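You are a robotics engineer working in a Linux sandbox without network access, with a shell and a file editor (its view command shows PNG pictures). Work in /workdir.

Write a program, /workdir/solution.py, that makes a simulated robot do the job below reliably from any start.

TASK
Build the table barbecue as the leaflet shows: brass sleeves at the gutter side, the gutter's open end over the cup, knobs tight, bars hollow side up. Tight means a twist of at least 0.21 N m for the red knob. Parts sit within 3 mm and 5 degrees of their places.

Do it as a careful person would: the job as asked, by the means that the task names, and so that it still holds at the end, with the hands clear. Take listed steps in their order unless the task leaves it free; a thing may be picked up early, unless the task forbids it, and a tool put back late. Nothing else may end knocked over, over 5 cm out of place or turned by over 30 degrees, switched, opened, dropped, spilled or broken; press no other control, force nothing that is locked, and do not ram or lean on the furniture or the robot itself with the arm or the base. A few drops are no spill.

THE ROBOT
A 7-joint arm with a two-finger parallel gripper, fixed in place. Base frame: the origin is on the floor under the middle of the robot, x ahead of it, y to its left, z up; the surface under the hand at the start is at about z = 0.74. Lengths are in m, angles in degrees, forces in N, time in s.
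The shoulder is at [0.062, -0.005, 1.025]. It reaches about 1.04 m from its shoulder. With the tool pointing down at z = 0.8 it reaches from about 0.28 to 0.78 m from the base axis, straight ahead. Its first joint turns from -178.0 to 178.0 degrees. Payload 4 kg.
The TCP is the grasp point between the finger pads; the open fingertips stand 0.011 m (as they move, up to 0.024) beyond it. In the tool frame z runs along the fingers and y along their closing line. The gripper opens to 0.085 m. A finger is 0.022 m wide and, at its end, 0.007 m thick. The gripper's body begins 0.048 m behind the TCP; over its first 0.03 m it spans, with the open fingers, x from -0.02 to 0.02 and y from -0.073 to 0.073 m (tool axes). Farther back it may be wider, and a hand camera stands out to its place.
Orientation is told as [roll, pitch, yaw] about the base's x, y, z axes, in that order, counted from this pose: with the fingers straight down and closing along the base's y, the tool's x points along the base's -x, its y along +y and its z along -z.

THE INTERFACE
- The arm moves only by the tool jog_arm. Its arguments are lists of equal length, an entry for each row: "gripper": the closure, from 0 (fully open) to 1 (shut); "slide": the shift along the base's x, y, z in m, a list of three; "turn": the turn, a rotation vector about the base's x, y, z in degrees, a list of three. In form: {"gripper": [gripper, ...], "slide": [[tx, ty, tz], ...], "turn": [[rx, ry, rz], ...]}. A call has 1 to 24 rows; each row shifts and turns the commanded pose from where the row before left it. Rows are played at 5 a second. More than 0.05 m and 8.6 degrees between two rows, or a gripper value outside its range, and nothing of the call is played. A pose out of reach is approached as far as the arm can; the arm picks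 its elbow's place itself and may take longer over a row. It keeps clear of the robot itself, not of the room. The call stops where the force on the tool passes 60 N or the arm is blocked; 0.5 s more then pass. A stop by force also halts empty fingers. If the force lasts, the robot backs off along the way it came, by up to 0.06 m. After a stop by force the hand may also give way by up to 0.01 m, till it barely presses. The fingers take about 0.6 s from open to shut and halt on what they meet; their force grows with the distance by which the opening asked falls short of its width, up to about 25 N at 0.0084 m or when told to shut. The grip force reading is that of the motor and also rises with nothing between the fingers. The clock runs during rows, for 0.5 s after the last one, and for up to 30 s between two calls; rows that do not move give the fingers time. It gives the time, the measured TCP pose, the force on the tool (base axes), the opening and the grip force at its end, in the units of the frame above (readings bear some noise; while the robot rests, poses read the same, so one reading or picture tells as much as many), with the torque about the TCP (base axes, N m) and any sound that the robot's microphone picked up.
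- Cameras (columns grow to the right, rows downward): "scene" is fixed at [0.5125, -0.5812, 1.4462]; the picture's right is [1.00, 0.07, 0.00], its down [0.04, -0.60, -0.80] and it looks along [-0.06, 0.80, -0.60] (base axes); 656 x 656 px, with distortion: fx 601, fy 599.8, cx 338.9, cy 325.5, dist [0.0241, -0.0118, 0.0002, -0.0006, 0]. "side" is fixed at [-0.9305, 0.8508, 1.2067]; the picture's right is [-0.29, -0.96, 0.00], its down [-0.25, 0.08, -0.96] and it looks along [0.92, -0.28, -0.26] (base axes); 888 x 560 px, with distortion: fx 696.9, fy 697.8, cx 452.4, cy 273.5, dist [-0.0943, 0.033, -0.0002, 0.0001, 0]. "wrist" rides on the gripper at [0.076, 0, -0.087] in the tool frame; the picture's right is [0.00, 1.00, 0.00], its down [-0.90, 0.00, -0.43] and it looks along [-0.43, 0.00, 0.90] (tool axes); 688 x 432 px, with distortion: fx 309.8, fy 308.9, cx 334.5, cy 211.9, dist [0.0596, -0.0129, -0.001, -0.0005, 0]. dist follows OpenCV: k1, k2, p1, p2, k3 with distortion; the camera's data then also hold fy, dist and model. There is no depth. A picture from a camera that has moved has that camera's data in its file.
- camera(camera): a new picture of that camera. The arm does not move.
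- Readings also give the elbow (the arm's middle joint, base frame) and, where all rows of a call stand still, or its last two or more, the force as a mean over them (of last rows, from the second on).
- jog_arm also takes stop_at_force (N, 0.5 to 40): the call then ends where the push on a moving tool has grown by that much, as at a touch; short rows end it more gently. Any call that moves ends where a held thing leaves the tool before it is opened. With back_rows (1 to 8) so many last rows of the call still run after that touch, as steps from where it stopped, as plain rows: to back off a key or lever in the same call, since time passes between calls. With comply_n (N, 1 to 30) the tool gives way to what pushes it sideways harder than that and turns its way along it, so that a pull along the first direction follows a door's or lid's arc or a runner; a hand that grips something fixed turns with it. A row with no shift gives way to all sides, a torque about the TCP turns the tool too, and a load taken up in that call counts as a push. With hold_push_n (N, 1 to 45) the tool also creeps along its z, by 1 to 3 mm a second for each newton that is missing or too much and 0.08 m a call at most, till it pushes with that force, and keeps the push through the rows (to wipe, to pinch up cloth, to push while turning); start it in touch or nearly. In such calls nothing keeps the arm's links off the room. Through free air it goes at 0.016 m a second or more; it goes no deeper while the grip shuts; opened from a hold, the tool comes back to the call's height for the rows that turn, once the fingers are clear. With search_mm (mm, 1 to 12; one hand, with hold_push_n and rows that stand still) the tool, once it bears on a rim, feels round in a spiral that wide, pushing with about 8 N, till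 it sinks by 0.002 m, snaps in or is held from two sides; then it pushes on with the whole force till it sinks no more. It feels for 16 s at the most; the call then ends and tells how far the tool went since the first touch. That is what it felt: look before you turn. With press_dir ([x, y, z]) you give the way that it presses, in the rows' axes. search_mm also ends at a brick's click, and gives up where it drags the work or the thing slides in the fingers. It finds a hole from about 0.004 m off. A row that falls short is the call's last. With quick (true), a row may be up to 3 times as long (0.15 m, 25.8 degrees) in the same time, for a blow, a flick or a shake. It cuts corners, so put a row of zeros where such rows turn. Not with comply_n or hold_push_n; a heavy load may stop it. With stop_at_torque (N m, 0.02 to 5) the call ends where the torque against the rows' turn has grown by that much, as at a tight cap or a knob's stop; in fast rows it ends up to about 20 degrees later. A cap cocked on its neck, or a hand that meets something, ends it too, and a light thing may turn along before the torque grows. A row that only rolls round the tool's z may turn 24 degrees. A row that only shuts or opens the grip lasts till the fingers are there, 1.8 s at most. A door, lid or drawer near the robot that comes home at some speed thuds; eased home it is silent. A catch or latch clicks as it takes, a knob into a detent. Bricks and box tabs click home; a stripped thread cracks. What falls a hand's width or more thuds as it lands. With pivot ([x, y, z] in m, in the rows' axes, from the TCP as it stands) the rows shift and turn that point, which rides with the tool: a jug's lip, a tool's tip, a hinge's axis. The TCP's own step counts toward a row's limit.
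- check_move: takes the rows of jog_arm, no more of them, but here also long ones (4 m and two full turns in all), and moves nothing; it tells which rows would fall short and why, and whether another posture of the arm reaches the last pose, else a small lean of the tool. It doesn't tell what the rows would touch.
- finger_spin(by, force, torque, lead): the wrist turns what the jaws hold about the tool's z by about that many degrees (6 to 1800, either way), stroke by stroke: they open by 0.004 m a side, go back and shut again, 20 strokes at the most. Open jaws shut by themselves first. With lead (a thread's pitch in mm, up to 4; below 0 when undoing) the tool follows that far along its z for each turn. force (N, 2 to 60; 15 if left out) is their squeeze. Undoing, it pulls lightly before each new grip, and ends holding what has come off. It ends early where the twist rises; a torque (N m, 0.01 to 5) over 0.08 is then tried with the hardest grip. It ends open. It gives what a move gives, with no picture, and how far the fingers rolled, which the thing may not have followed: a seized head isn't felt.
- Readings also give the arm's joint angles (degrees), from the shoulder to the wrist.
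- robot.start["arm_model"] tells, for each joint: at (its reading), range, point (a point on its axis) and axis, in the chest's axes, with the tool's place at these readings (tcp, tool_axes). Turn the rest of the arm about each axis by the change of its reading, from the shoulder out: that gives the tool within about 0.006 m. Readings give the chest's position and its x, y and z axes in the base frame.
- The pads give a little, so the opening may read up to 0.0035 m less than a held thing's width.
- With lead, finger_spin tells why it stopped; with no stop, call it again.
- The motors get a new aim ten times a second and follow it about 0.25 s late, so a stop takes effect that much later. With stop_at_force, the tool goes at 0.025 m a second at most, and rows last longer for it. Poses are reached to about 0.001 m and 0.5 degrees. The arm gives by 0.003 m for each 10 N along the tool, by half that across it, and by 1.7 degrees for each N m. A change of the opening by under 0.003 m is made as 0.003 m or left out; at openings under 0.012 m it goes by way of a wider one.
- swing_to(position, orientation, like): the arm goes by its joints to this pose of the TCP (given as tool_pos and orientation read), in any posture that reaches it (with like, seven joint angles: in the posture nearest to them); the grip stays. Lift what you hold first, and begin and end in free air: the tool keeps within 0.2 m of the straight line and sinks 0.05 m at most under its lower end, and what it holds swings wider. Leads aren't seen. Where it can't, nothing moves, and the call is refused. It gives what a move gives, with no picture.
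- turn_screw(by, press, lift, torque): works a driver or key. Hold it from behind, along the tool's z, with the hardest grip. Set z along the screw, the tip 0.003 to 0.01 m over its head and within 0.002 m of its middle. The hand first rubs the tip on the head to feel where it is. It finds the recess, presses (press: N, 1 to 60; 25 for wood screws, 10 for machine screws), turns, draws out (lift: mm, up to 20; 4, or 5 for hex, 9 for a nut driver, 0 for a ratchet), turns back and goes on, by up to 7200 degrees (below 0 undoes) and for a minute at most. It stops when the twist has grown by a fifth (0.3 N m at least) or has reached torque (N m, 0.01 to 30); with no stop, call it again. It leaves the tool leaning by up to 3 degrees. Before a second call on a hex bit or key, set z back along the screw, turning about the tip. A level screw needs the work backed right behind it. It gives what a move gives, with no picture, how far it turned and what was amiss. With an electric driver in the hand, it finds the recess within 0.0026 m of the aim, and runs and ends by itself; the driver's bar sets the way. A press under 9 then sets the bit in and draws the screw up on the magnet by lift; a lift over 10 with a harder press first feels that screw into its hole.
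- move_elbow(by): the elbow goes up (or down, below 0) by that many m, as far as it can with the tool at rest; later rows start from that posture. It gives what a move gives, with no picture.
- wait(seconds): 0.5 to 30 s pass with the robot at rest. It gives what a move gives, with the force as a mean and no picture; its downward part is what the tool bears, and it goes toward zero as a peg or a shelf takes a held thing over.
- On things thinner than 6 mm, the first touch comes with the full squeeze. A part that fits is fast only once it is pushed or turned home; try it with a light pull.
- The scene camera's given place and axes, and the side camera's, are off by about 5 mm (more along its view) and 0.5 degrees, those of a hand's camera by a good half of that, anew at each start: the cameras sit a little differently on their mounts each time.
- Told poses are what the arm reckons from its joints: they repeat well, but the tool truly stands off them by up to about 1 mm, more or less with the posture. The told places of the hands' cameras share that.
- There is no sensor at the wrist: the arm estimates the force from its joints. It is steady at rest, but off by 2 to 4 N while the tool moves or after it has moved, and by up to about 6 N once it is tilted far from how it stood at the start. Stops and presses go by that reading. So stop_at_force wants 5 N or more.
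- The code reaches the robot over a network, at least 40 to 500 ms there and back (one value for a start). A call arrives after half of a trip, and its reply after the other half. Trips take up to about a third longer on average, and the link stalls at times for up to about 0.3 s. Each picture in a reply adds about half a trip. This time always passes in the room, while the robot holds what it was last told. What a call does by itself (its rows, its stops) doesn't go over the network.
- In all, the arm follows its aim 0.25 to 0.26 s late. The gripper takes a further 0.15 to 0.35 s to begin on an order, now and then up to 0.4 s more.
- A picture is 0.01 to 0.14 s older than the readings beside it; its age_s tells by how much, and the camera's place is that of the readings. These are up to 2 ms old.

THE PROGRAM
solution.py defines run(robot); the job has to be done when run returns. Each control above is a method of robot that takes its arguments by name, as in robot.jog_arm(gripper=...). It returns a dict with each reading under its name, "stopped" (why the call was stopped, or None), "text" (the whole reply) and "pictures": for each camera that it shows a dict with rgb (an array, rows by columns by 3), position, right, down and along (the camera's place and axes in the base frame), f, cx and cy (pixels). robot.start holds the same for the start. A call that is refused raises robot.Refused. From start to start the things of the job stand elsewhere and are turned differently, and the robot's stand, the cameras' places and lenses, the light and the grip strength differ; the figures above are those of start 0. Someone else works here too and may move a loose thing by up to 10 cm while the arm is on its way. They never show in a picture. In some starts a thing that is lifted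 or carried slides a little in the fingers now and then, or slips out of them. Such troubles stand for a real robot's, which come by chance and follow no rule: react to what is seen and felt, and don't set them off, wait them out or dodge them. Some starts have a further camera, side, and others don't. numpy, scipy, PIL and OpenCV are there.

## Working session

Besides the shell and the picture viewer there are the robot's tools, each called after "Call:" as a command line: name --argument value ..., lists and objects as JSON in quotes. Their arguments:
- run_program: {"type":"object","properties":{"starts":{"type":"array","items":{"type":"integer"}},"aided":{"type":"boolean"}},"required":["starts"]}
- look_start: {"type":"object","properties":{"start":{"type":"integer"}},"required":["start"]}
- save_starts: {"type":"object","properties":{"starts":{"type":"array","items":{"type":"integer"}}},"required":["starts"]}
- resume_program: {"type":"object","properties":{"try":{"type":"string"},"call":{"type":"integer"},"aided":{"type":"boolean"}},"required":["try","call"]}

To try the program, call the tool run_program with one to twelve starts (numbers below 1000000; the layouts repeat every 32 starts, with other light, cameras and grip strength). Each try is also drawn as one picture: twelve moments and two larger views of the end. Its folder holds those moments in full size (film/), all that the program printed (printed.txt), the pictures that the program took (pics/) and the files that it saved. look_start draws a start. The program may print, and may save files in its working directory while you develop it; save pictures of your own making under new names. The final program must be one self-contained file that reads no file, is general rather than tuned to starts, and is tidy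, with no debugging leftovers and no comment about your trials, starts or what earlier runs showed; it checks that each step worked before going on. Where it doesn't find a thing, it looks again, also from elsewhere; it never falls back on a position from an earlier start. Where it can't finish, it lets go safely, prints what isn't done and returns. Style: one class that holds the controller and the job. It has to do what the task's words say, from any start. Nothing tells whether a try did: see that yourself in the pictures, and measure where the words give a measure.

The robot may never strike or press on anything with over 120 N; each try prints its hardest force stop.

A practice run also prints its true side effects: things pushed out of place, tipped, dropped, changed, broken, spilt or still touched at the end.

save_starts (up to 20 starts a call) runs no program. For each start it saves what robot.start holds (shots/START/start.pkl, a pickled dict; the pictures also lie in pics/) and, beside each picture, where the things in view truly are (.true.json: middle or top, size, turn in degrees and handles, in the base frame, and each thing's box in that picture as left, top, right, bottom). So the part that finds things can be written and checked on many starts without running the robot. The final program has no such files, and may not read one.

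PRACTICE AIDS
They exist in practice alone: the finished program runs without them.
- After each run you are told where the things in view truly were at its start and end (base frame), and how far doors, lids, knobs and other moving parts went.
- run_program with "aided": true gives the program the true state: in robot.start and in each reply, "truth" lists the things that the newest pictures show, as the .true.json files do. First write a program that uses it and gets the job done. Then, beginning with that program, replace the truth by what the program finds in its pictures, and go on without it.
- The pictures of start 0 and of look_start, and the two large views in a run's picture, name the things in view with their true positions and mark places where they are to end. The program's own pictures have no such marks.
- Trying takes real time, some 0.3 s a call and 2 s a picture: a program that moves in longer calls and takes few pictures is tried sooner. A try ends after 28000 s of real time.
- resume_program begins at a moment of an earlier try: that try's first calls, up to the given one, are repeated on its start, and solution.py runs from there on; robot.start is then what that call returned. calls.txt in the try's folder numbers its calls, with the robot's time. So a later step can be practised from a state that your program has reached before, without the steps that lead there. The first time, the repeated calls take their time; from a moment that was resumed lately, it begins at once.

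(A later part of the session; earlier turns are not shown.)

View /workdir/v/a.png

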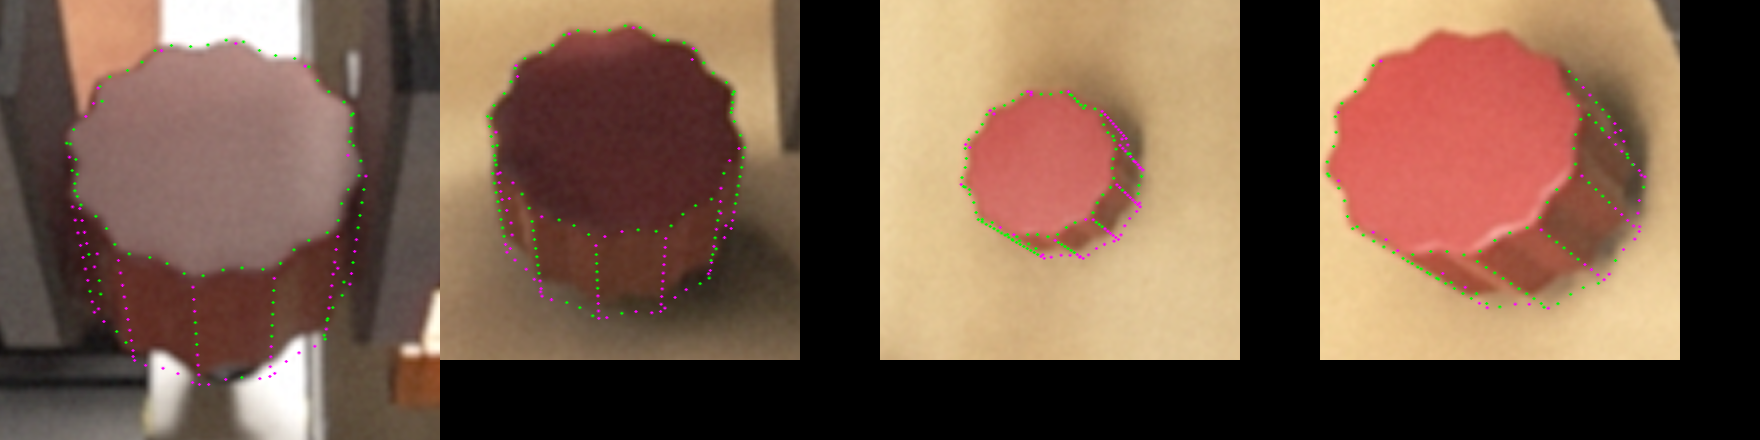

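```bash
cd /workdir; ls; ls src dev runs; wc -l src/*.py; cat src/00_head.py src/10_shapes.py src/15_models.py
```

```text
dev
pics
runs
shots
solution.py
src
start0
v
dev:
arm0.py
build.py
c1.py
c2.py
c3.py
c4.py
g1.py
g2.py
g3.py
geo.py
h1.py
h2.py
k1.py
k2.py
leaf.py
mk.py
mont.py
p1.py
pfit.py
reach.py
resume.py
t1.py
t2.py
t3.py
t4.py
t5.py
t6.py
tab.py
vis.py
x1.py
x2.py
x3.py
x4.py

runs:
003_start5
004_start0
005_start0
006_start0
007_start0
008_start0
009_start13
009_start2
009_start27
009_start9
010_start1
011_start1
012_start1

src:
00_head.py
10_shapes.py
15_models.py
20_camera.py
30_find.py
40_arm.py
50_survey.py
60_plan.py
70_handle.py
   84 src/00_head.py
  132 src/10_shapes.py
   57 src/15_models.py
  140 src/20_camera.py
  150 src/30_find.py
  159 src/40_arm.py
   90 src/50_survey.py
   69 src/60_plan.py
  109 src/70_handle.py
  990 total
"""Builds the table barbecue as its leaflet shows."""
import math
from types import SimpleNamespace as Obj

import cv2
import numpy as np
from scipy.spatial import ConvexHull
from scipy.spatial.transform import Rotation as Rot

MM = 0.001
DEG = math.pi / 180
UP = np.array([0.0, 0.0, 1.0])
TABLE = 0.74
MOUNT_SPREAD = (3 * MM, 3 * MM, 6 * MM) + (0.4 * DEG,) * 3
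FINGERS_DOWN = np.diag([-1.0, 1.0, -1.0])
FULL_OPENING = 0.085
HAND_LENGTH = 0.3095
STRETCH = (0.26, 0.725)
WRIST_TURN = 150 * DEG
CELL = 2.5 * MM

# Colours as log(red / green) and log(green / blue), counted from the table's wood, with their spread.
TINTS = {'wood': ((0.0, 0.0), 0.045), 'grey': ((-0.19, -0.35), 0.09), 'clay': ((0.16, -0.08), 0.045),
         'red': ((0.7, -0.3), 0.17), 'copper': ((0.27, 0.18), 0.1), 'brass': ((0.03, 0.32), 0.1)}

# For each kind: how many there are, its colour, its footprint, two heights at which it fills that footprint,
# and how far over its foot the fingertips stay (all in mm).
KINDS = {
    'base': Obj(count=1, tint='grey', size=(300, 190), levels=(22, 46), round=False),
    'brick': Obj(count=2, tint='clay', size=(200, 55), levels=(2, 20), round=False, tips=7),
    'gutter': Obj(count=1, tint='copper', size=(250, 26), levels=(8, 18), round=False, tips=5),
    'bar': Obj(count=6, tint='grey', size=(230, 24), levels=(15, 21), round=False, tips=9),
    'rail': Obj(count=2, tint='grey', size=(300, 18), levels=(3, 11), round=False, tips=2.5),
    'knob': Obj(count=4, tint='red', size=(26.5, 26.5), levels=(4, 20), round=True, tips=4),
    'cup': Obj(count=1, tint='grey', size=(35, 35), levels=(32, 34), round=True, tips=11),
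    'brass sleeve': Obj(count=2, tint='brass', size=(21, 21), levels=(5, 20), round=True, tips=4),
    'black sleeve': Obj(count=2, tint='grey', size=(21, 21), levels=(5, 30), round=True, tips=9)}

# The leaflet's steps. Places are in mm in the base's frame: x towards the cup's end, y away from the gutter's side.
# Each has the height over it at which the part meets what holds it.
STEPS = ([('brick', (0, y, 24.3), 5) for y in (40.4, -40.4)]
         + [('cup', (131.6, -120, 9), 6.5), ('gutter', (0, -116, 50), 6)]
         + [('brass sleeve', (x, -80, 50), 48) for x in (-135, 135)]
         + [('black sleeve', (x, 80, 50), 58) for x in (-135, 135)]
         + [('rail', (0, 80, 82), 26), ('rail', (0, -80, 72), 26)]
         + [('knob', (x, y, z), 10) for y, z in ((80, 98), (-80, 88)) for x in (-135, 135)]
         + [('bar', (x, 0, 79.3), 9) for x in range(-100, 101, 40)])
BAR_SLOPE = math.atan2(10, 160)
MOST_ROLL = {'brick': 10, 'rail': 20}


def wrap(angle):
    return (angle + math.pi) % (2 * math.pi) - math.pi


class Barbecue:
    """The controller and the job."""

    def __init__(self, robot):
        self.robot = robot
        start = robot.start
        model = start['arm_model']
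        self.shoulder = np.array(start['chest position']) + [model['point'][0][0], model['point'][0][1], 0]
        self.aim = None
        self.note(start)
        self.closure = 0.0
        self.mount, self.mount_error = np.eye(4), np.eye(4)
        self.mount = np.linalg.inv(self.tool) @ self.view_of(start['pictures']['wrist']).told
        self.hands, self.wood = {}, {}
        self.make_shapes()
        self.base = self.leaflet = self.table = None
        self.parts, self.held = [], None

    trace = True  # dev

    def log(self, *words):  # dev
        text = ' '.join('%.3f' % w if isinstance(w, (float, np.floating)) else str(w) for w in words)  # dev
        open('log.txt', 'a').write('%6.1f %s\n' % (self.state['time'], text))  # dev
  # dev
    def show(self, T, frame=None):  # dev
        frame = frame if frame is not None else self.base.pose if self.base is not None else np.eye(4)  # dev
        L = np.linalg.inv(frame) @ T  # dev
        return '[%.1f %.1f %.1f | %.2f %.2f %.2f]' % (*L[:3, 3] / MM, *Rot.from_matrix(L[:3, :3]).as_euler('xyz', degrees=True))  # dev

    # ------------------------------------------------------------------ shapes

    @staticmethod
    def pose(position=(0, 0, 0), yaw=0.0, turn=None):
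        """A 4 x 4 pose from a position and either a yaw (rad) or a rotation matrix."""
        T = np.eye(4)
        T[:3, :3] = Rot.from_euler('z', yaw).as_matrix() if turn is None else turn
        T[:3, 3] = position
        return T

    @staticmethod
    def apply(T, points):
        return np.asarray(points, float) @ T[:3, :3].T + T[:3, 3]

    @staticmethod
    def yaw_of(T):
        return math.atan2(T[1, 0], T[0, 0])

    @staticmethod
    def angle_between(A, B):
        """The angle (degrees) between the rotations of two poses."""
        return math.degrees(Rot.from_matrix(A[:3, :3] @ B[:3, :3].T).magnitude())

    @staticmethod
    def prism(axis, outline, start, end):
        """A convex outline (mm, in the two other axes) drawn out along an axis."""
        outline = np.array(outline, float)
        ends = [np.insert(outline, axis, a, axis=1) * MM for a in (start, end)]
        edges = list(zip(*ends))
        for ring in ends:
            edges += zip(ring, np.roll(ring, 1, axis=0))
        corners = np.vstack(ends)
        planes = np.unique(ConvexHull(corners).equations.round(7), axis=0)
        return Obj(corners=corners, planes=planes, edges=edges, rod=None)

    def box(self, x0, x1, y0, y1, z0, z1):
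        return self.prism(2, [(x0, y0), (x1, y0), (x1, y1), (x0, y1)], z0, z1)

    def rod(self, x, y, radius, z0, z1):
        """An upright cylinder (mm)."""
        a = np.arange(20) * math.pi / 10
        solid = self.prism(2, np.c_[x + radius * np.cos(a), y + radius * np.sin(a)], z0, z1)
        solid.edges, solid.rod = [], np.array([x, y, radius, z0, z1]) * MM
        return solid

    def shape(self, solids, rings=(), step=3.0, filler=()):
        """Samples the creases and rims of a union of solids.

        Rings (x, y, radius, z) are the rims of holes; filler solids take up room but show no edges.
        """
        rods = [s.rod for s in solids if s.rod is not None]
        points, tangents, lines = [], [], []
        for a, b in (edge for s in solids for edge in s.edges):
            length = np.linalg.norm(b - a)
            n = max(1, round(length / (step * MM)))
            points.append(a + np.outer((np.arange(n) + 0.5) / n, b - a))
            tangents.append(np.tile((b - a) / length, (n, 1)))
        circles = [(x, y, r, z) for x, y, r, z0, z1 in rods for z in (z0, z1)]
        for x, y, r, z in circles + [np.array(ring) * MM for ring in rings]:
            n = max(16, round(2 * math.pi * r / (step * MM)))
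            a = np.arange(n) * 2 * math.pi / n
            points.append(np.c_[x + r * np.cos(a), y + r * np.sin(a), np.full(n, z)])
            tangents.append(np.c_[-np.sin(a), np.cos(a), np.zeros(n)])
        lines = np.concatenate([np.full(len(p), i) for i, p in enumerate(points)])
        points, tangents = np.vstack(points), np.vstack(tangents)
        keep = self.is_crease(solids, points, tangents) | (lines > lines.max() - len(circles) - len(rings))
        solids = solids + list(filler)
        corners = np.vstack([s.corners for s in solids])
        low, high = corners.min(0), corners.max(0)
        return Obj(solids=solids, rods=rods, step=step * MM, points=points[keep], tangents=tangents[keep],
                   lines=lines[keep], low=low, high=high, skin=np.vstack([points, corners]),
                   hull=solids if len(solids) < 3 else [self.box(*np.c_[low, high].ravel() / MM)])

    @staticmethod
    def is_crease(solids, points, tangents):
        """False for samples that lie inside the union or on a flat joint of two solids."""
        u = np.cross(tangents, [0.31, 0.57, 0.76])
        u /= np.linalg.norm(u, axis=1, keepdims=True)
        a = np.arange(24) * math.pi / 12
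        around = points[:, None] + 0.3 * MM * (u[:, None] * np.cos(a)[:, None]
                                               + np.cross(tangents, u)[:, None] * np.sin(a)[:, None])
        inside = np.zeros(around.shape[:2], bool)
        for s in solids:
            inside |= (around @ s.planes[:, :3].T + s.planes[:, 3]).max(-1) < 1e-6
        count = inside.sum(1)
        return (count < 11) | ((count > 13) & (count < 22))

    @staticmethod
    def hidden(solids, points, eye):
        """True where a solid lies between a point and the eye (all in one frame)."""
        out = np.zeros(len(points), bool)
        rays = eye - points
        first = 0.3 * MM / np.linalg.norm(rays, axis=1)
        for s in solids:
            height = points @ s.planes[:, :3].T + s.planes[:, 3] + 0.15 * MM
            slope = rays @ s.planes[:, :3].T
            slope[np.abs(slope) < 1e-12] = 1e-12
            t = -height / slope
            enter = np.maximum(np.where(slope < 0, t, 0).max(1), first)
            out |= enter < np.where(slope > 0, t, 1).min(1)
        return out

    def contour(self, shape, eye):
        """The edge samples of a shape that an eye (in the shape's frame) sees, with the rods' flanks."""
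        points, tangents, lines = [shape.points], [shape.tangents], [shape.lines]
        for x, y, r, z0, z1 in shape.rods:
            way = math.atan2(eye[1] - y, eye[0] - x)
            far = math.hypot(eye[0] - x, eye[1] - y)
            if far > 1.2 * r:
                z = np.arange(z0 + shape.step / 2, z1, shape.step)
                for a in (way - math.acos(r / far), way + math.acos(r / far)):
                    points.append(np.c_[np.full((len(z), 2), (x + r * math.cos(a), y + r * math.sin(a))), z])
                    tangents.append(np.tile(UP, (len(z), 1)))
                    lines.append(np.full(len(z), -1))
        points, tangents, lines = np.vstack(points), np.vstack(tangents), np.concatenate(lines)
        seen = ~self.hidden(shape.solids, points, eye)
        return points[seen], tangents[seen], lines[seen]

    def clearance(self, shape, T, things, table=True):
        """About the least distance (m, 0.02 at most) from a shape at pose T to the table and to things."""
        least = min(0.02, self.apply(T, shape.skin)[:, 2].min() - TABLE) if table else 0.02
        for thing in things:
            other, between = self.shapes[thing.kind], np.linalg.inv(thing.pose) @ T
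            for points, body in ((self.apply(between, shape.skin), other),
                                 (self.apply(np.linalg.inv(between), other.skin), shape)):
                points = points[((points > body.low - 0.02) & (points < body.high + 0.02)).all(1)]
                if not len(points):
                    break
                for s in body.solids:
                    least = min(least, (points @ s.planes[:, :3].T + s.planes[:, 3]).max(1).min())
        return least

    def make_shapes(self):
        """The parts and the base in mm: x runs along a thing, z up from its foot."""
        box, rod, prism = self.box, self.rod, self.prism
        base = [box(-149.8, 149.8, -94.8, 94.8, 20, 25), box(107.4, 156.6, -142.5, -97, 9, 15.5),
                box(107.4, 156.6, -145, -95, 5, 9)]
        rail, bar, gutter = [], [], [box(-125, 125, -10, 10, 6, 8.5), box(-125, -122.5, -10, 10, 6, 20)]
        for s in (-1, 1):
            base += [box(-149.8, 149.8, 92 * s, 94.8 * s, 25, 47.8), box(147 * s, 149.8 * s, -94.8, 94.8, 25, 47.8),
                     box(-101.5, 101.5, 7.4 * s, 11.2 * s, 25, 29.5), box(-101.5, 101.5, 69.5 * s, 73.3 * s, 25, 29.5),
                     box(65.2 * s, 74.8 * s, -134.8, -94.8, 40.5, 48), box(65.2 * s, 74.8 * s, -132, -100, 48, 55),
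                     box(65.2 * s, 74.8 * s, -132, -130, 55, 60.5), box(65.2 * s, 74.8 * s, -102, -100, 55, 60.5)]
            bar += [prism(0, [(0, 5.3), (12 * s, 17.2), (9.5 * s, 18.1), (0, 9)], -115, 115),
                    prism(0, [(12 * s, 17.2), (12 * s, 22), (9.5 * s, 22), (9.5 * s, 18.1)], -115, 115)]
            gutter += [box(-125, 125, 10 * s, 12.9 * s, 6, 20), box(77 * s, 80 * s, -11, 11, 0, 6)]
            rail += [prism(1, [(100 * s, 0), (150 * s, 0), (150 * s, 16), (109 * s, 16), (100 * s, 7)], -9, 9)]
            for t in (-1, 1):
                base += [box(123 * s, 147 * s, 68 * t, 92 * t, 25, 50), rod(135 * s, 80 * t, 3.8, 50, 103 + 5 * t),
                         box(101.5 * s, 105.3 * s, 7.4 * t, 73.3 * t, 25, 29.5)]
                bar += [prism(0, [(0, 0), (11.8 * s, 0), (11.8 * s, 17), (0, 5.3)], 92.8 * t, 96.6 * t)]
        rail += [prism(1, [(x, 0), (x + 40, 0), (x + 40, 7), (x + 31, 16), (x + 9, 16), (x, 7)], -9, 9)
                 for x in range(-100, 100, 40)]
        self.shapes = {
            'base': self.shape(base, [(131.6, -120, 18.8, 15.5)], 4.0,
                               [box(152 * s, 178 * s, -42, 42, 31, 45) for s in (-1, 1)]),
            'leaflet': self.shape([prism(0, [(0, 1), (139, 263), (139.5, 262.7), (0.5, 0.7)], -210, 210)], step=8.0,
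                                  filler=[prism(0, [(3, 1), (139, 255), (200, 1)], -208, 208)]),
            'brick': self.shape([box(-100, 100, -27.3, 27.3, 0.5, 21.6)]),
            'cup': self.shape([rod(0, 0, 17.5, 1, 34)], [(0, 0, 15.8, 34)], 2.0),
            'gutter': self.shape(gutter),
            'brass sleeve': self.shape([rod(0, 0, 10.45, 0, 22)], [(0, 0, 4.4, 22)], 1.5),
            'black sleeve': self.shape([rod(0, 0, 10.45, 0, 32)], [(0, 0, 4.4, 32)], 1.5),
            'rail': self.shape(rail, [(x, 0, 4.65, 16) for x in (-135, 135)]),
            'knob': self.shape([rod(0, 0, 13.1, 0, 21.5)], step=1.5),
            'bar': self.shape(bar)}

    @staticmethod
    def tip_length(width):
        """How far the fingertips stand beyond the TCP at an opening."""
        return math.sqrt(0.057 ** 2 - (width / 2 - 0.0057) ** 2) - 0.0329

    def hand_shape(self, width):
        """The hand at an opening, in the tool frame; its cover is what it hides from its own camera."""
        key = round(width / MM)
        if key not in self.hands:
            w, tip = key / 2, self.tip_length(key * MM) / MM
            links = [(11, [(w, tip), (w + 7.5, tip), (w + 16, tip - 36), (w, tip - 39)]),
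                     (14, [(w + 3, tip - 38), (w + 19, tip - 32), (w + 44, tip - 58), (w + 3, tip - 62)]),
                     (20, [(w + 3, tip - 50), (w + 18, tip - 50), (22, -100), (7, -100)]),
                     (10, [(w + 28, tip - 48), (w + 42, tip - 50), (80, -100), (30, -100)])]
            solids = [self.prism(0, np.array(outline) * (s, 1), -half, half) for half, outline in links for s in (-1, 1)]
            solids.append(self.box(-20, 20, -40, 40, -100, -53))
            body = [self.rod(0, 0, 43, -250, -85), self.box(55, 108, -20, 20, -125, -72),
                    self.box(-62, -38, -20, 20, -120, -78), self.box(40, 88, -48, 48, -175, -125)]
            self.hands[key] = self.shape(solids + body, step=5.0)
            self.hands[key].cover = solids
        return self.hands[key]
```

```bash
cd /workdir; cat src/20_camera.py src/30_find.py
```

```text
    # ------------------------------------------------------------------ pictures

    def view_of(self, picture, width=None):
        """Prepares a picture for measuring; width is the grip's opening, given for the wrist camera."""
        u, _, vt = np.linalg.svd(np.array([picture[k] for k in ('right', 'down', 'along')], float).T)
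        rgb = np.asarray(picture['rgb'], np.float32)
        smooth = cv2.GaussianBlur(rgb, (0, 0), 0.7)
        told = self.pose(picture['position'], turn=u @ vt)
        return Obj(rgb=smooth, told=told, width=width, shift=np.eye(4),
                   tool=None if width is None else told @ np.linalg.inv(self.mount),
                   focal=np.array([picture['f'], picture.get('fy', picture['f'])]),
                   centre=np.array([picture['cx'], picture['cy']]),
                   dist=np.array(picture.get('dist', np.zeros(5)), float),
                   dx=cv2.Sobel(smooth, -1, 1, 0, ksize=1, scale=0.5),
                   dy=cv2.Sobel(smooth, -1, 0, 1, ksize=1, scale=0.5))

    def eye(self, view):
        """The camera's pose, with the measured error of its mount."""
        return view.told @ (view.shift if view.tool is None else self.mount_error)

    def project(self, view, points):
        """Pixels of points of the base frame; those behind or far beside the camera get -1000."""
        eye = self.eye(view)
        q = (points - eye[:3, 3]) @ eye[:3, :3]
        depth = np.maximum(q[..., 2], 1e-4)
        x, y = q[..., 0] / depth, q[..., 1] / depth
        k1, k2, p1, p2, k3 = view.dist
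        r = x * x + y * y
        s = 1 + r * (k1 + r * (k2 + r * k3))
        uv = np.stack([x * s + 2 * p1 * x * y + p2 * (r + 2 * x * x),
                       y * s + p1 * (r + 2 * y * y) + 2 * p2 * x * y], -1) * view.focal + view.centre
        uv[r > 2.0] = -1000
        return uv

    @staticmethod
    def sample(image, uv, how=cv2.INTER_LINEAR):
        """Values of an image at pixels given as rows x columns x 2."""
        return cv2.remap(image, uv.astype(np.float32), None, how, borderMode=cv2.BORDER_CONSTANT)

    @staticmethod
    def in_frame(view, uv, margin=4):
        h, w = view.rgb.shape[:2]
        return (uv[..., 0] > margin) & (uv[..., 0] < w - 1 - margin) & (uv[..., 1] > margin) & (uv[..., 1] < h - 1 - margin)

    def covered(self, view, points, things):
        """True for the points that the hand or one of the things hides in a view."""
        eye = self.eye(view)[:3, 3]
        bodies = [(self.shapes[thing.kind], thing.pose) for thing in things]
        bodies = [(shape.hull, shape.solids, T) for shape, T in bodies]
        if view.tool is not None:
            hand = self.hand_shape(view.width)
            bodies.append((hand.hull, hand.cover, view.tool))
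        out = np.zeros(len(points), bool)
        for hull, solids, T in bodies:
            back = np.linalg.inv(T)
            local, source = self.apply(back, points), self.apply(back, eye)
            maybe = self.hidden(hull, local, source) & ~out
            if maybe.any():
                out[maybe] = self.hidden(solids, local[maybe], source)
        return out

    def visible_edges(self, view, shape, T, others=()):
        """The edge samples of a shape at pose T that a view shows, with their pixels and normals."""
        eye = self.eye(view)[:3, 3]
        local, tangents, lines = self.contour(shape, self.apply(np.linalg.inv(T), eye))
        points = self.apply(T, local)
        uv = self.project(view, points)
        keep = self.in_frame(view, uv)
        keep[keep] = ~self.covered(view, points[keep], others)
        along = self.project(view, points + MM * tangents @ T[:3, :3].T) - uv
        size = np.linalg.norm(along, axis=1)
        keep &= size > 0.3 * MM * view.focal[0] / np.linalg.norm(points - eye, axis=1)
        along = along[keep] / size[keep, None]
        return Obj(view=view, local=local[keep], tangents=tangents[keep], lines=lines[keep], uv=uv[keep],
                   normal=np.c_[-along[:, 1], along[:, 0]])

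    def match_edges(self, edges, reach):
        """Looks across each expected edge for the picture's edge: its offset (px) and its weight."""
        view, normal = edges.view, edges.normal
        if not len(normal):
            edges.offset = edges.weight = np.zeros(0)
            return edges
        steps = np.arange(-reach - 0.5, reach + 0.51, 0.5)
        uv = edges.uv[:, None] + normal[:, None] * steps[:, None]
        dx, dy = (self.sample(g, uv, cv2.INTER_CUBIC) for g in (view.dx, view.dy))
        nx, ny = normal[:, 0, None, None], normal[:, 1, None, None]
        across = np.linalg.norm(dx * nx + dy * ny, axis=2)
        along = np.linalg.norm(dy * nx - dx * ny, axis=2)
        contrast = across / (self.sample(view.rgb, uv).mean(2) + 40)
        mid = np.s_[:, 1:-1]
        peak = (across[mid] >= across[:, :-2]) & (across[mid] > across[:, 2:]) & (across[mid] > 1.6 * along[mid])
        weight = peak * np.clip((contrast[mid] - 0.02) / 0.06, 0, 1)
        best = (weight * contrast[mid] ** 0.5 * np.exp(-(steps[1:-1] / reach) ** 2)).argmax(1)
        rows = np.arange(len(best))
        a, b, c = (across[rows, best + k] for k in range(3))
        edges.offset = steps[best + 1] + 0.25 * np.clip((c - a) / np.maximum(2 * b - a - c, 1e-6), -1, 1)
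        edges.weight = weight[rows, best]
        return edges

    def edge_slopes(self, edges, points):
        """How many pixels across its edge a sample moves for each metre along the base axes."""
        eye = self.eye(edges.view)
        q = (points - eye[:3, 3]) @ eye[:3, :3]
        n = edges.normal * edges.view.focal / q[:, 2:]
        return np.c_[n, -(n * q[:, :2]).sum(1) / q[:, 2]] @ eye[:3, :3].T

    def nudge(self, twist):
        return self.pose(twist[:3], turn=Rot.from_rotvec(twist[3:]).as_matrix())

    def fit(self, shape, T, views, free, others=(), reaches=(5, 3, 2, 1.5), mount=False):
        """Moves a shape onto the edges in the views.

        free gives how far it may shift (m) and turn (rad) along its own axes. With mount, the error
        of the wrist camera's mount is fitted too. Returns the pose and the share of edges found.
        """
        spread = np.r_[np.maximum(free, 1e-7), np.array(MOUNT_SPREAD) if mount else np.full(6, 1e-7)]
        moved = np.zeros(12)
        for reach in reaches:
            found = [self.match_edges(self.visible_edges(v, shape, T, others), reach) for v in views]
            for scale in (0.6, 0.4, 0.3):
                H, g = np.diag(spread ** -2.0), -moved / spread ** 2
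                for e in found:
                    points, eye = self.apply(T, e.local), self.eye(e.view)
                    miss = e.offset + ((e.uv - self.project(e.view, points)) * e.normal).sum(1)
                    slope = self.edge_slopes(e, points)
                    J = np.c_[slope @ T[:3, :3], np.cross(points - T[:3, 3], slope) @ T[:3, :3],
                              -slope @ eye[:3, :3], -np.cross(points - eye[:3, 3], slope) @ eye[:3, :3]]
                    w = e.weight / (1 + (miss / (scale * reach)) ** 2) ** 2
                    H += J.T @ (J * w[:, None])
                    g += J.T @ (w * miss)
                step = np.linalg.solve(H, g)
                moved += step
                T = T @ self.nudge(step[:6])
                if mount:
                    self.mount_error = self.mount_error @ self.nudge(step[6:])
        found = [self.match_edges(self.visible_edges(v, shape, T, others), 1.5) for v in views]
        hits = np.concatenate([e.weight * (np.abs(e.offset) < 1.0) for e in found])
        return Obj(pose=T, seen=len(hits), share=hits.mean() if len(hits) else 0.0, edges=found,
                   doubt=np.sqrt(np.diag(np.linalg.inv(H))[:6]))

    # ------------------------------------------------------------------ finding

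    def tints(self, view):
        """For each pixel, how likely it is to show each of the TINTS."""
        if not hasattr(view, 'tints'):
            logs = np.log(view.rgb + 8)
            colour = np.dstack([logs[..., :2] - logs[..., 1:], logs[..., 1]])
            a, c = colour[..., 0], colour[..., 1]
            wood = (view.rgb[..., 0] > 100) & (c > 0.28) & (c < 0.65) & (c - a > 0.05) & (c - a < 0.33)
            camera = view.tool is None
            if wood.mean() > 0.1 or (camera not in self.wood and wood.any()):
                self.wood[camera] = np.median(colour[wood], axis=0)
            colour -= self.wood.get(camera, np.float32([0.25, 0.43, 5.0]))
            odds = {name: (1 + ((colour[..., :2] - np.float32(tint)) ** 2).sum(-1) / (6 * size ** 2)) ** -4 / size ** 2
                    for name, (tint, size) in TINTS.items()}
            dark = np.clip((-colour[..., 2] - 0.6) / 0.3, 0, 1) * (colour[..., 1] < 0.03)
            odds['grey'] += dark * (odds['wood'] + odds['clay'])
            odds['wood'] *= 1 - dark
            odds['clay'] *= 1 - dark
            total = sum(odds.values())
            view.tints = {name: value / total for name, value in odds.items()}
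        return view.tints

    def clear_pixels(self, view, things):
        """1 for the pixels that show neither the hand nor one of the things."""
        key = [thing.pose.tobytes() for thing in things]
        if getattr(view, 'clear_of', None) == key:
            return view.clear
        h, w = view.rgb.shape[:2]
        grid = np.stack(np.meshgrid(np.arange(1.5, w, 4), np.arange(1.5, h, 4)), -1)
        lens = np.array([[view.focal[0], 0, view.centre[0]], [0, view.focal[1], view.centre[1]], [0, 0, 1]])
        rays = cv2.undistortPoints(grid.reshape(-1, 1, 2), lens, view.dist)[:, 0]
        clear = ~self.covered(view, self.apply(self.eye(view), 2 * np.c_[rays, np.ones(len(rays))]), things)
        view.clear = cv2.resize(cv2.erode(clear.reshape(grid.shape[:2]).astype(np.float32), np.ones((3, 3))), (w, h))
        view.clear_of = key
        return view.clear

    def tint_map(self, tint, levels, views, ground, things=()):
        """How much the columns over points of the table show a tint; steep views count most."""
        total, weights = np.zeros(ground.shape[:2], np.float32), np.zeros(ground.shape[:2], np.float32)
        for view in views:
            both = np.dstack([self.tints(view)[tint], self.clear_pixels(view, things)])
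            low, high = (self.sample(both, self.project(view, ground + z * MM * UP)) for z in levels)
            rays = self.eye(view)[:3, 3] - ground
            weight = (np.minimum(low, high)[..., 1] > 0.99) * (rays[..., 2] ** 2 / (rays ** 2).sum(-1)) ** 3
            total += weight * np.minimum(low, high)[..., 0]
            weights += weight
        return total / np.maximum(weights, 1e-4)

    def ground(self, frame, xs, ys, margin=0.0):
        """A grid over the table: its coordinates in a level frame, and its points."""
        X, Y = np.meshgrid(*[np.arange(low - margin, high + margin, CELL) for low, high in (xs, ys)])
        return X, Y, self.apply(frame, np.dstack([X, Y, np.zeros_like(X)]))

    @staticmethod
    def stencil(kind, yaw):
        """A filter that gives 1 for a kind's footprint with bare table around it."""
        length, width = KINDS[kind].size
        n = math.ceil((math.hypot(length, width) / 2 + 16) * MM / CELL)
        X, Y = np.meshgrid(*[np.arange(-n, n + 1) * CELL / MM] * 2)
        x, y = np.abs(X * math.cos(yaw) + Y * math.sin(yaw)), np.abs(Y * math.cos(yaw) - X * math.sin(yaw))
        out = np.hypot(x, y) - width / 2 if length == width else np.maximum(x - length / 2, y - width / 2)
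        stress = 1 + 2 * (x > length / 2 - 10)
        inside, band = np.clip(0.5 - out / 2, 0, 1) * stress, np.clip(4 - np.abs(out - 6), 0, 1) * stress
        return (inside / inside.sum() - band / band.sum()).astype(np.float32)

    def candidates(self, kind, views, frame, xs, ys, count, things=()):
        """The poses within xs and ys (m, in a level frame) where the colours suit a kind of part best."""
        X, Y, ground = self.ground(frame, xs, ys, KINDS[kind].size[0] * MM / 2 + 0.02)
        tint = self.tint_map(KINDS[kind].tint, KINDS[kind].levels, views, ground, things)
        if self.table is not None:
            tint *= self.on_table(ground)
        best, turn = np.full(X.shape, -1.0), np.zeros(X.shape)
        for yaw in [0.0] if KINDS[kind].round else np.arange(0, 180, 2.5) * DEG:
            score = cv2.filter2D(tint, -1, self.stencil(kind, yaw))
            turn[score > best] = yaw
            best = np.maximum(best, score)
        best[(X < xs[0]) | (X > xs[1]) | (Y < ys[0]) | (Y > ys[1])] = -1
        found = []
        while len(found) < count and best.max() > 0.12:
            at = np.unravel_index(best.argmax(), best.shape)
            found.append(Obj(pose=frame @ self.pose([X[at], Y[at], 0], turn[at]), score=best[at]))
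            dx, dy, c, s = X - X[at], Y - Y[at], math.cos(turn[at]), math.sin(turn[at])
            length, width = np.array(KINDS[kind].size) * MM
            best[(np.abs(dx * c + dy * s) < 0.7 * length) & (np.abs(dy * c - dx * s) < 0.7 * width)] = -1
        return found

    def on_table(self, points, margin=0.0):
        local = self.apply(np.linalg.inv(self.base.pose), points)[..., :2]
        return ((local > self.table[0] + margin) & (local < self.table[1] - margin)).all(-1)

    def measure_table(self, views):
        """The table's bounds in the base's frame."""
        X, Y, ground = self.ground(self.base.pose, (-0.9, 0.9), (-0.5, 0.4))
        wood = self.tint_map('wood', (0, 0), views, ground) > 0.6
        xs, ys = X[0, wood.sum(0) > 30], Y[wood.sum(1) > 60, 0]
        self.table = np.array([[xs.min(), ys.min()], [xs.max(), ys.max()]])

    def find_leaflet(self, scene, views):
        """The leaflet behind the base, by its outline."""
        shape, free = self.shapes['leaflet'], [0.05, 0.05, 0, 0.01, 0, 0.15]
        starts = [self.base.pose @ self.pose([x, y, 0], yaw * DEG)
                  for x in np.arange(-0.12, 0.13, 0.04) for y in (0.12, 0.155, 0.19) for yaw in (-6, 6)]
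        rough = max((self.fit(shape, T, [scene], free, reaches=(16, 10, 6, 4)) for T in starts), key=lambda f: f.share)
        best = max((self.fit(shape, rough.pose @ self.pose([0, y, 0]), views, free, [self.base], (12, 8, 4, 2))
                    for y in (-0.015, 0, 0.015)), key=lambda f: f.share)
        self.log('leaflet', rough.share, self.show(rough.pose), best.share, best.seen, self.show(best.pose))  # dev
        self.leaflet = Obj(kind='leaflet', pose=best.pose)

    def fit_lying(self, kind, T, views, others, slack=0.005, reaches=(5, 3, 2, 1.5)):
        """Fits a part that stands on the table; a gutter is tried both ways round."""
        free = [slack, slack, 0, 0, 0, 0 if KINDS[kind].round else 6 * slack]
        return self.fit(self.shapes[kind], T, views, free, others, reaches)

    def steepest(self, views, T, count):
        """The views that look most steeply at a place and have it in the clear."""
        def rank(view):
            ray = self.eye(view)[:3, 3] - T[:3, 3]
            shown = self.in_frame(view, self.project(view, T[:3, 3][None]), 15)[0]
            return 2 * (shown and not self.covered(view, T[:3, 3][None], [self.leaflet])[0]) + ray[2] / np.linalg.norm(ray)
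        return sorted(views, key=rank)[-count:]

    def missing(self, kind):
        return KINDS[kind].count - sum(part.kind == kind for part in self.parts)

    def find_parts(self, views, xs, ys):
        """Looks within xs and ys (base's frame) for the parts that the list lacks, the long ones first."""
        for small in (False, True):
            found = []
            for kind in list(KINDS)[1:]:
                if KINDS[kind].round == small and self.missing(kind) > 0:
                    for guess in self.candidates(kind, views, self.base.pose, xs, ys, self.missing(kind) + 5, self.things()):
                        fit = self.fit_lying(kind, guess.pose, self.steepest(views, guess.pose, 3), self.things())
                        self.log('   ', kind, guess.score, fit.share, fit.seen, self.show(fit.pose))  # dev
                        if fit.share > (0.45 if small else 0.33) and fit.seen > 40 and (small or guess.score > 0.3):
                            found.append((fit.share + guess.score, kind, fit.pose))
            for _, kind, T in sorted(found, key=lambda entry: -entry[0]):
                if self.missing(kind) > 0 and not any(self.overlap(kind, T, part) for part in self.parts):
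                    self.parts.append(Obj(kind=kind, pose=T, place=None))

    def overlap(self, kind, T, thing):
        """Whether a part at pose T would stand inside a thing."""
        inner, outer = self.shapes[kind], self.shapes[thing.kind]
        spine = np.linspace([inner.low[0], 0, inner.high[2]], [inner.high[0], 0, inner.high[2]], 40) * (0.9, 0, 0.5)
        spine = self.apply(np.linalg.inv(thing.pose) @ T, spine)
        return ((spine > outer.low) & (spine < outer.high)).all(1).mean() > 0.15

    def things(self, but=None):
        return [self.base, self.leaflet] + [part for part in self.parts if part is not but]
```

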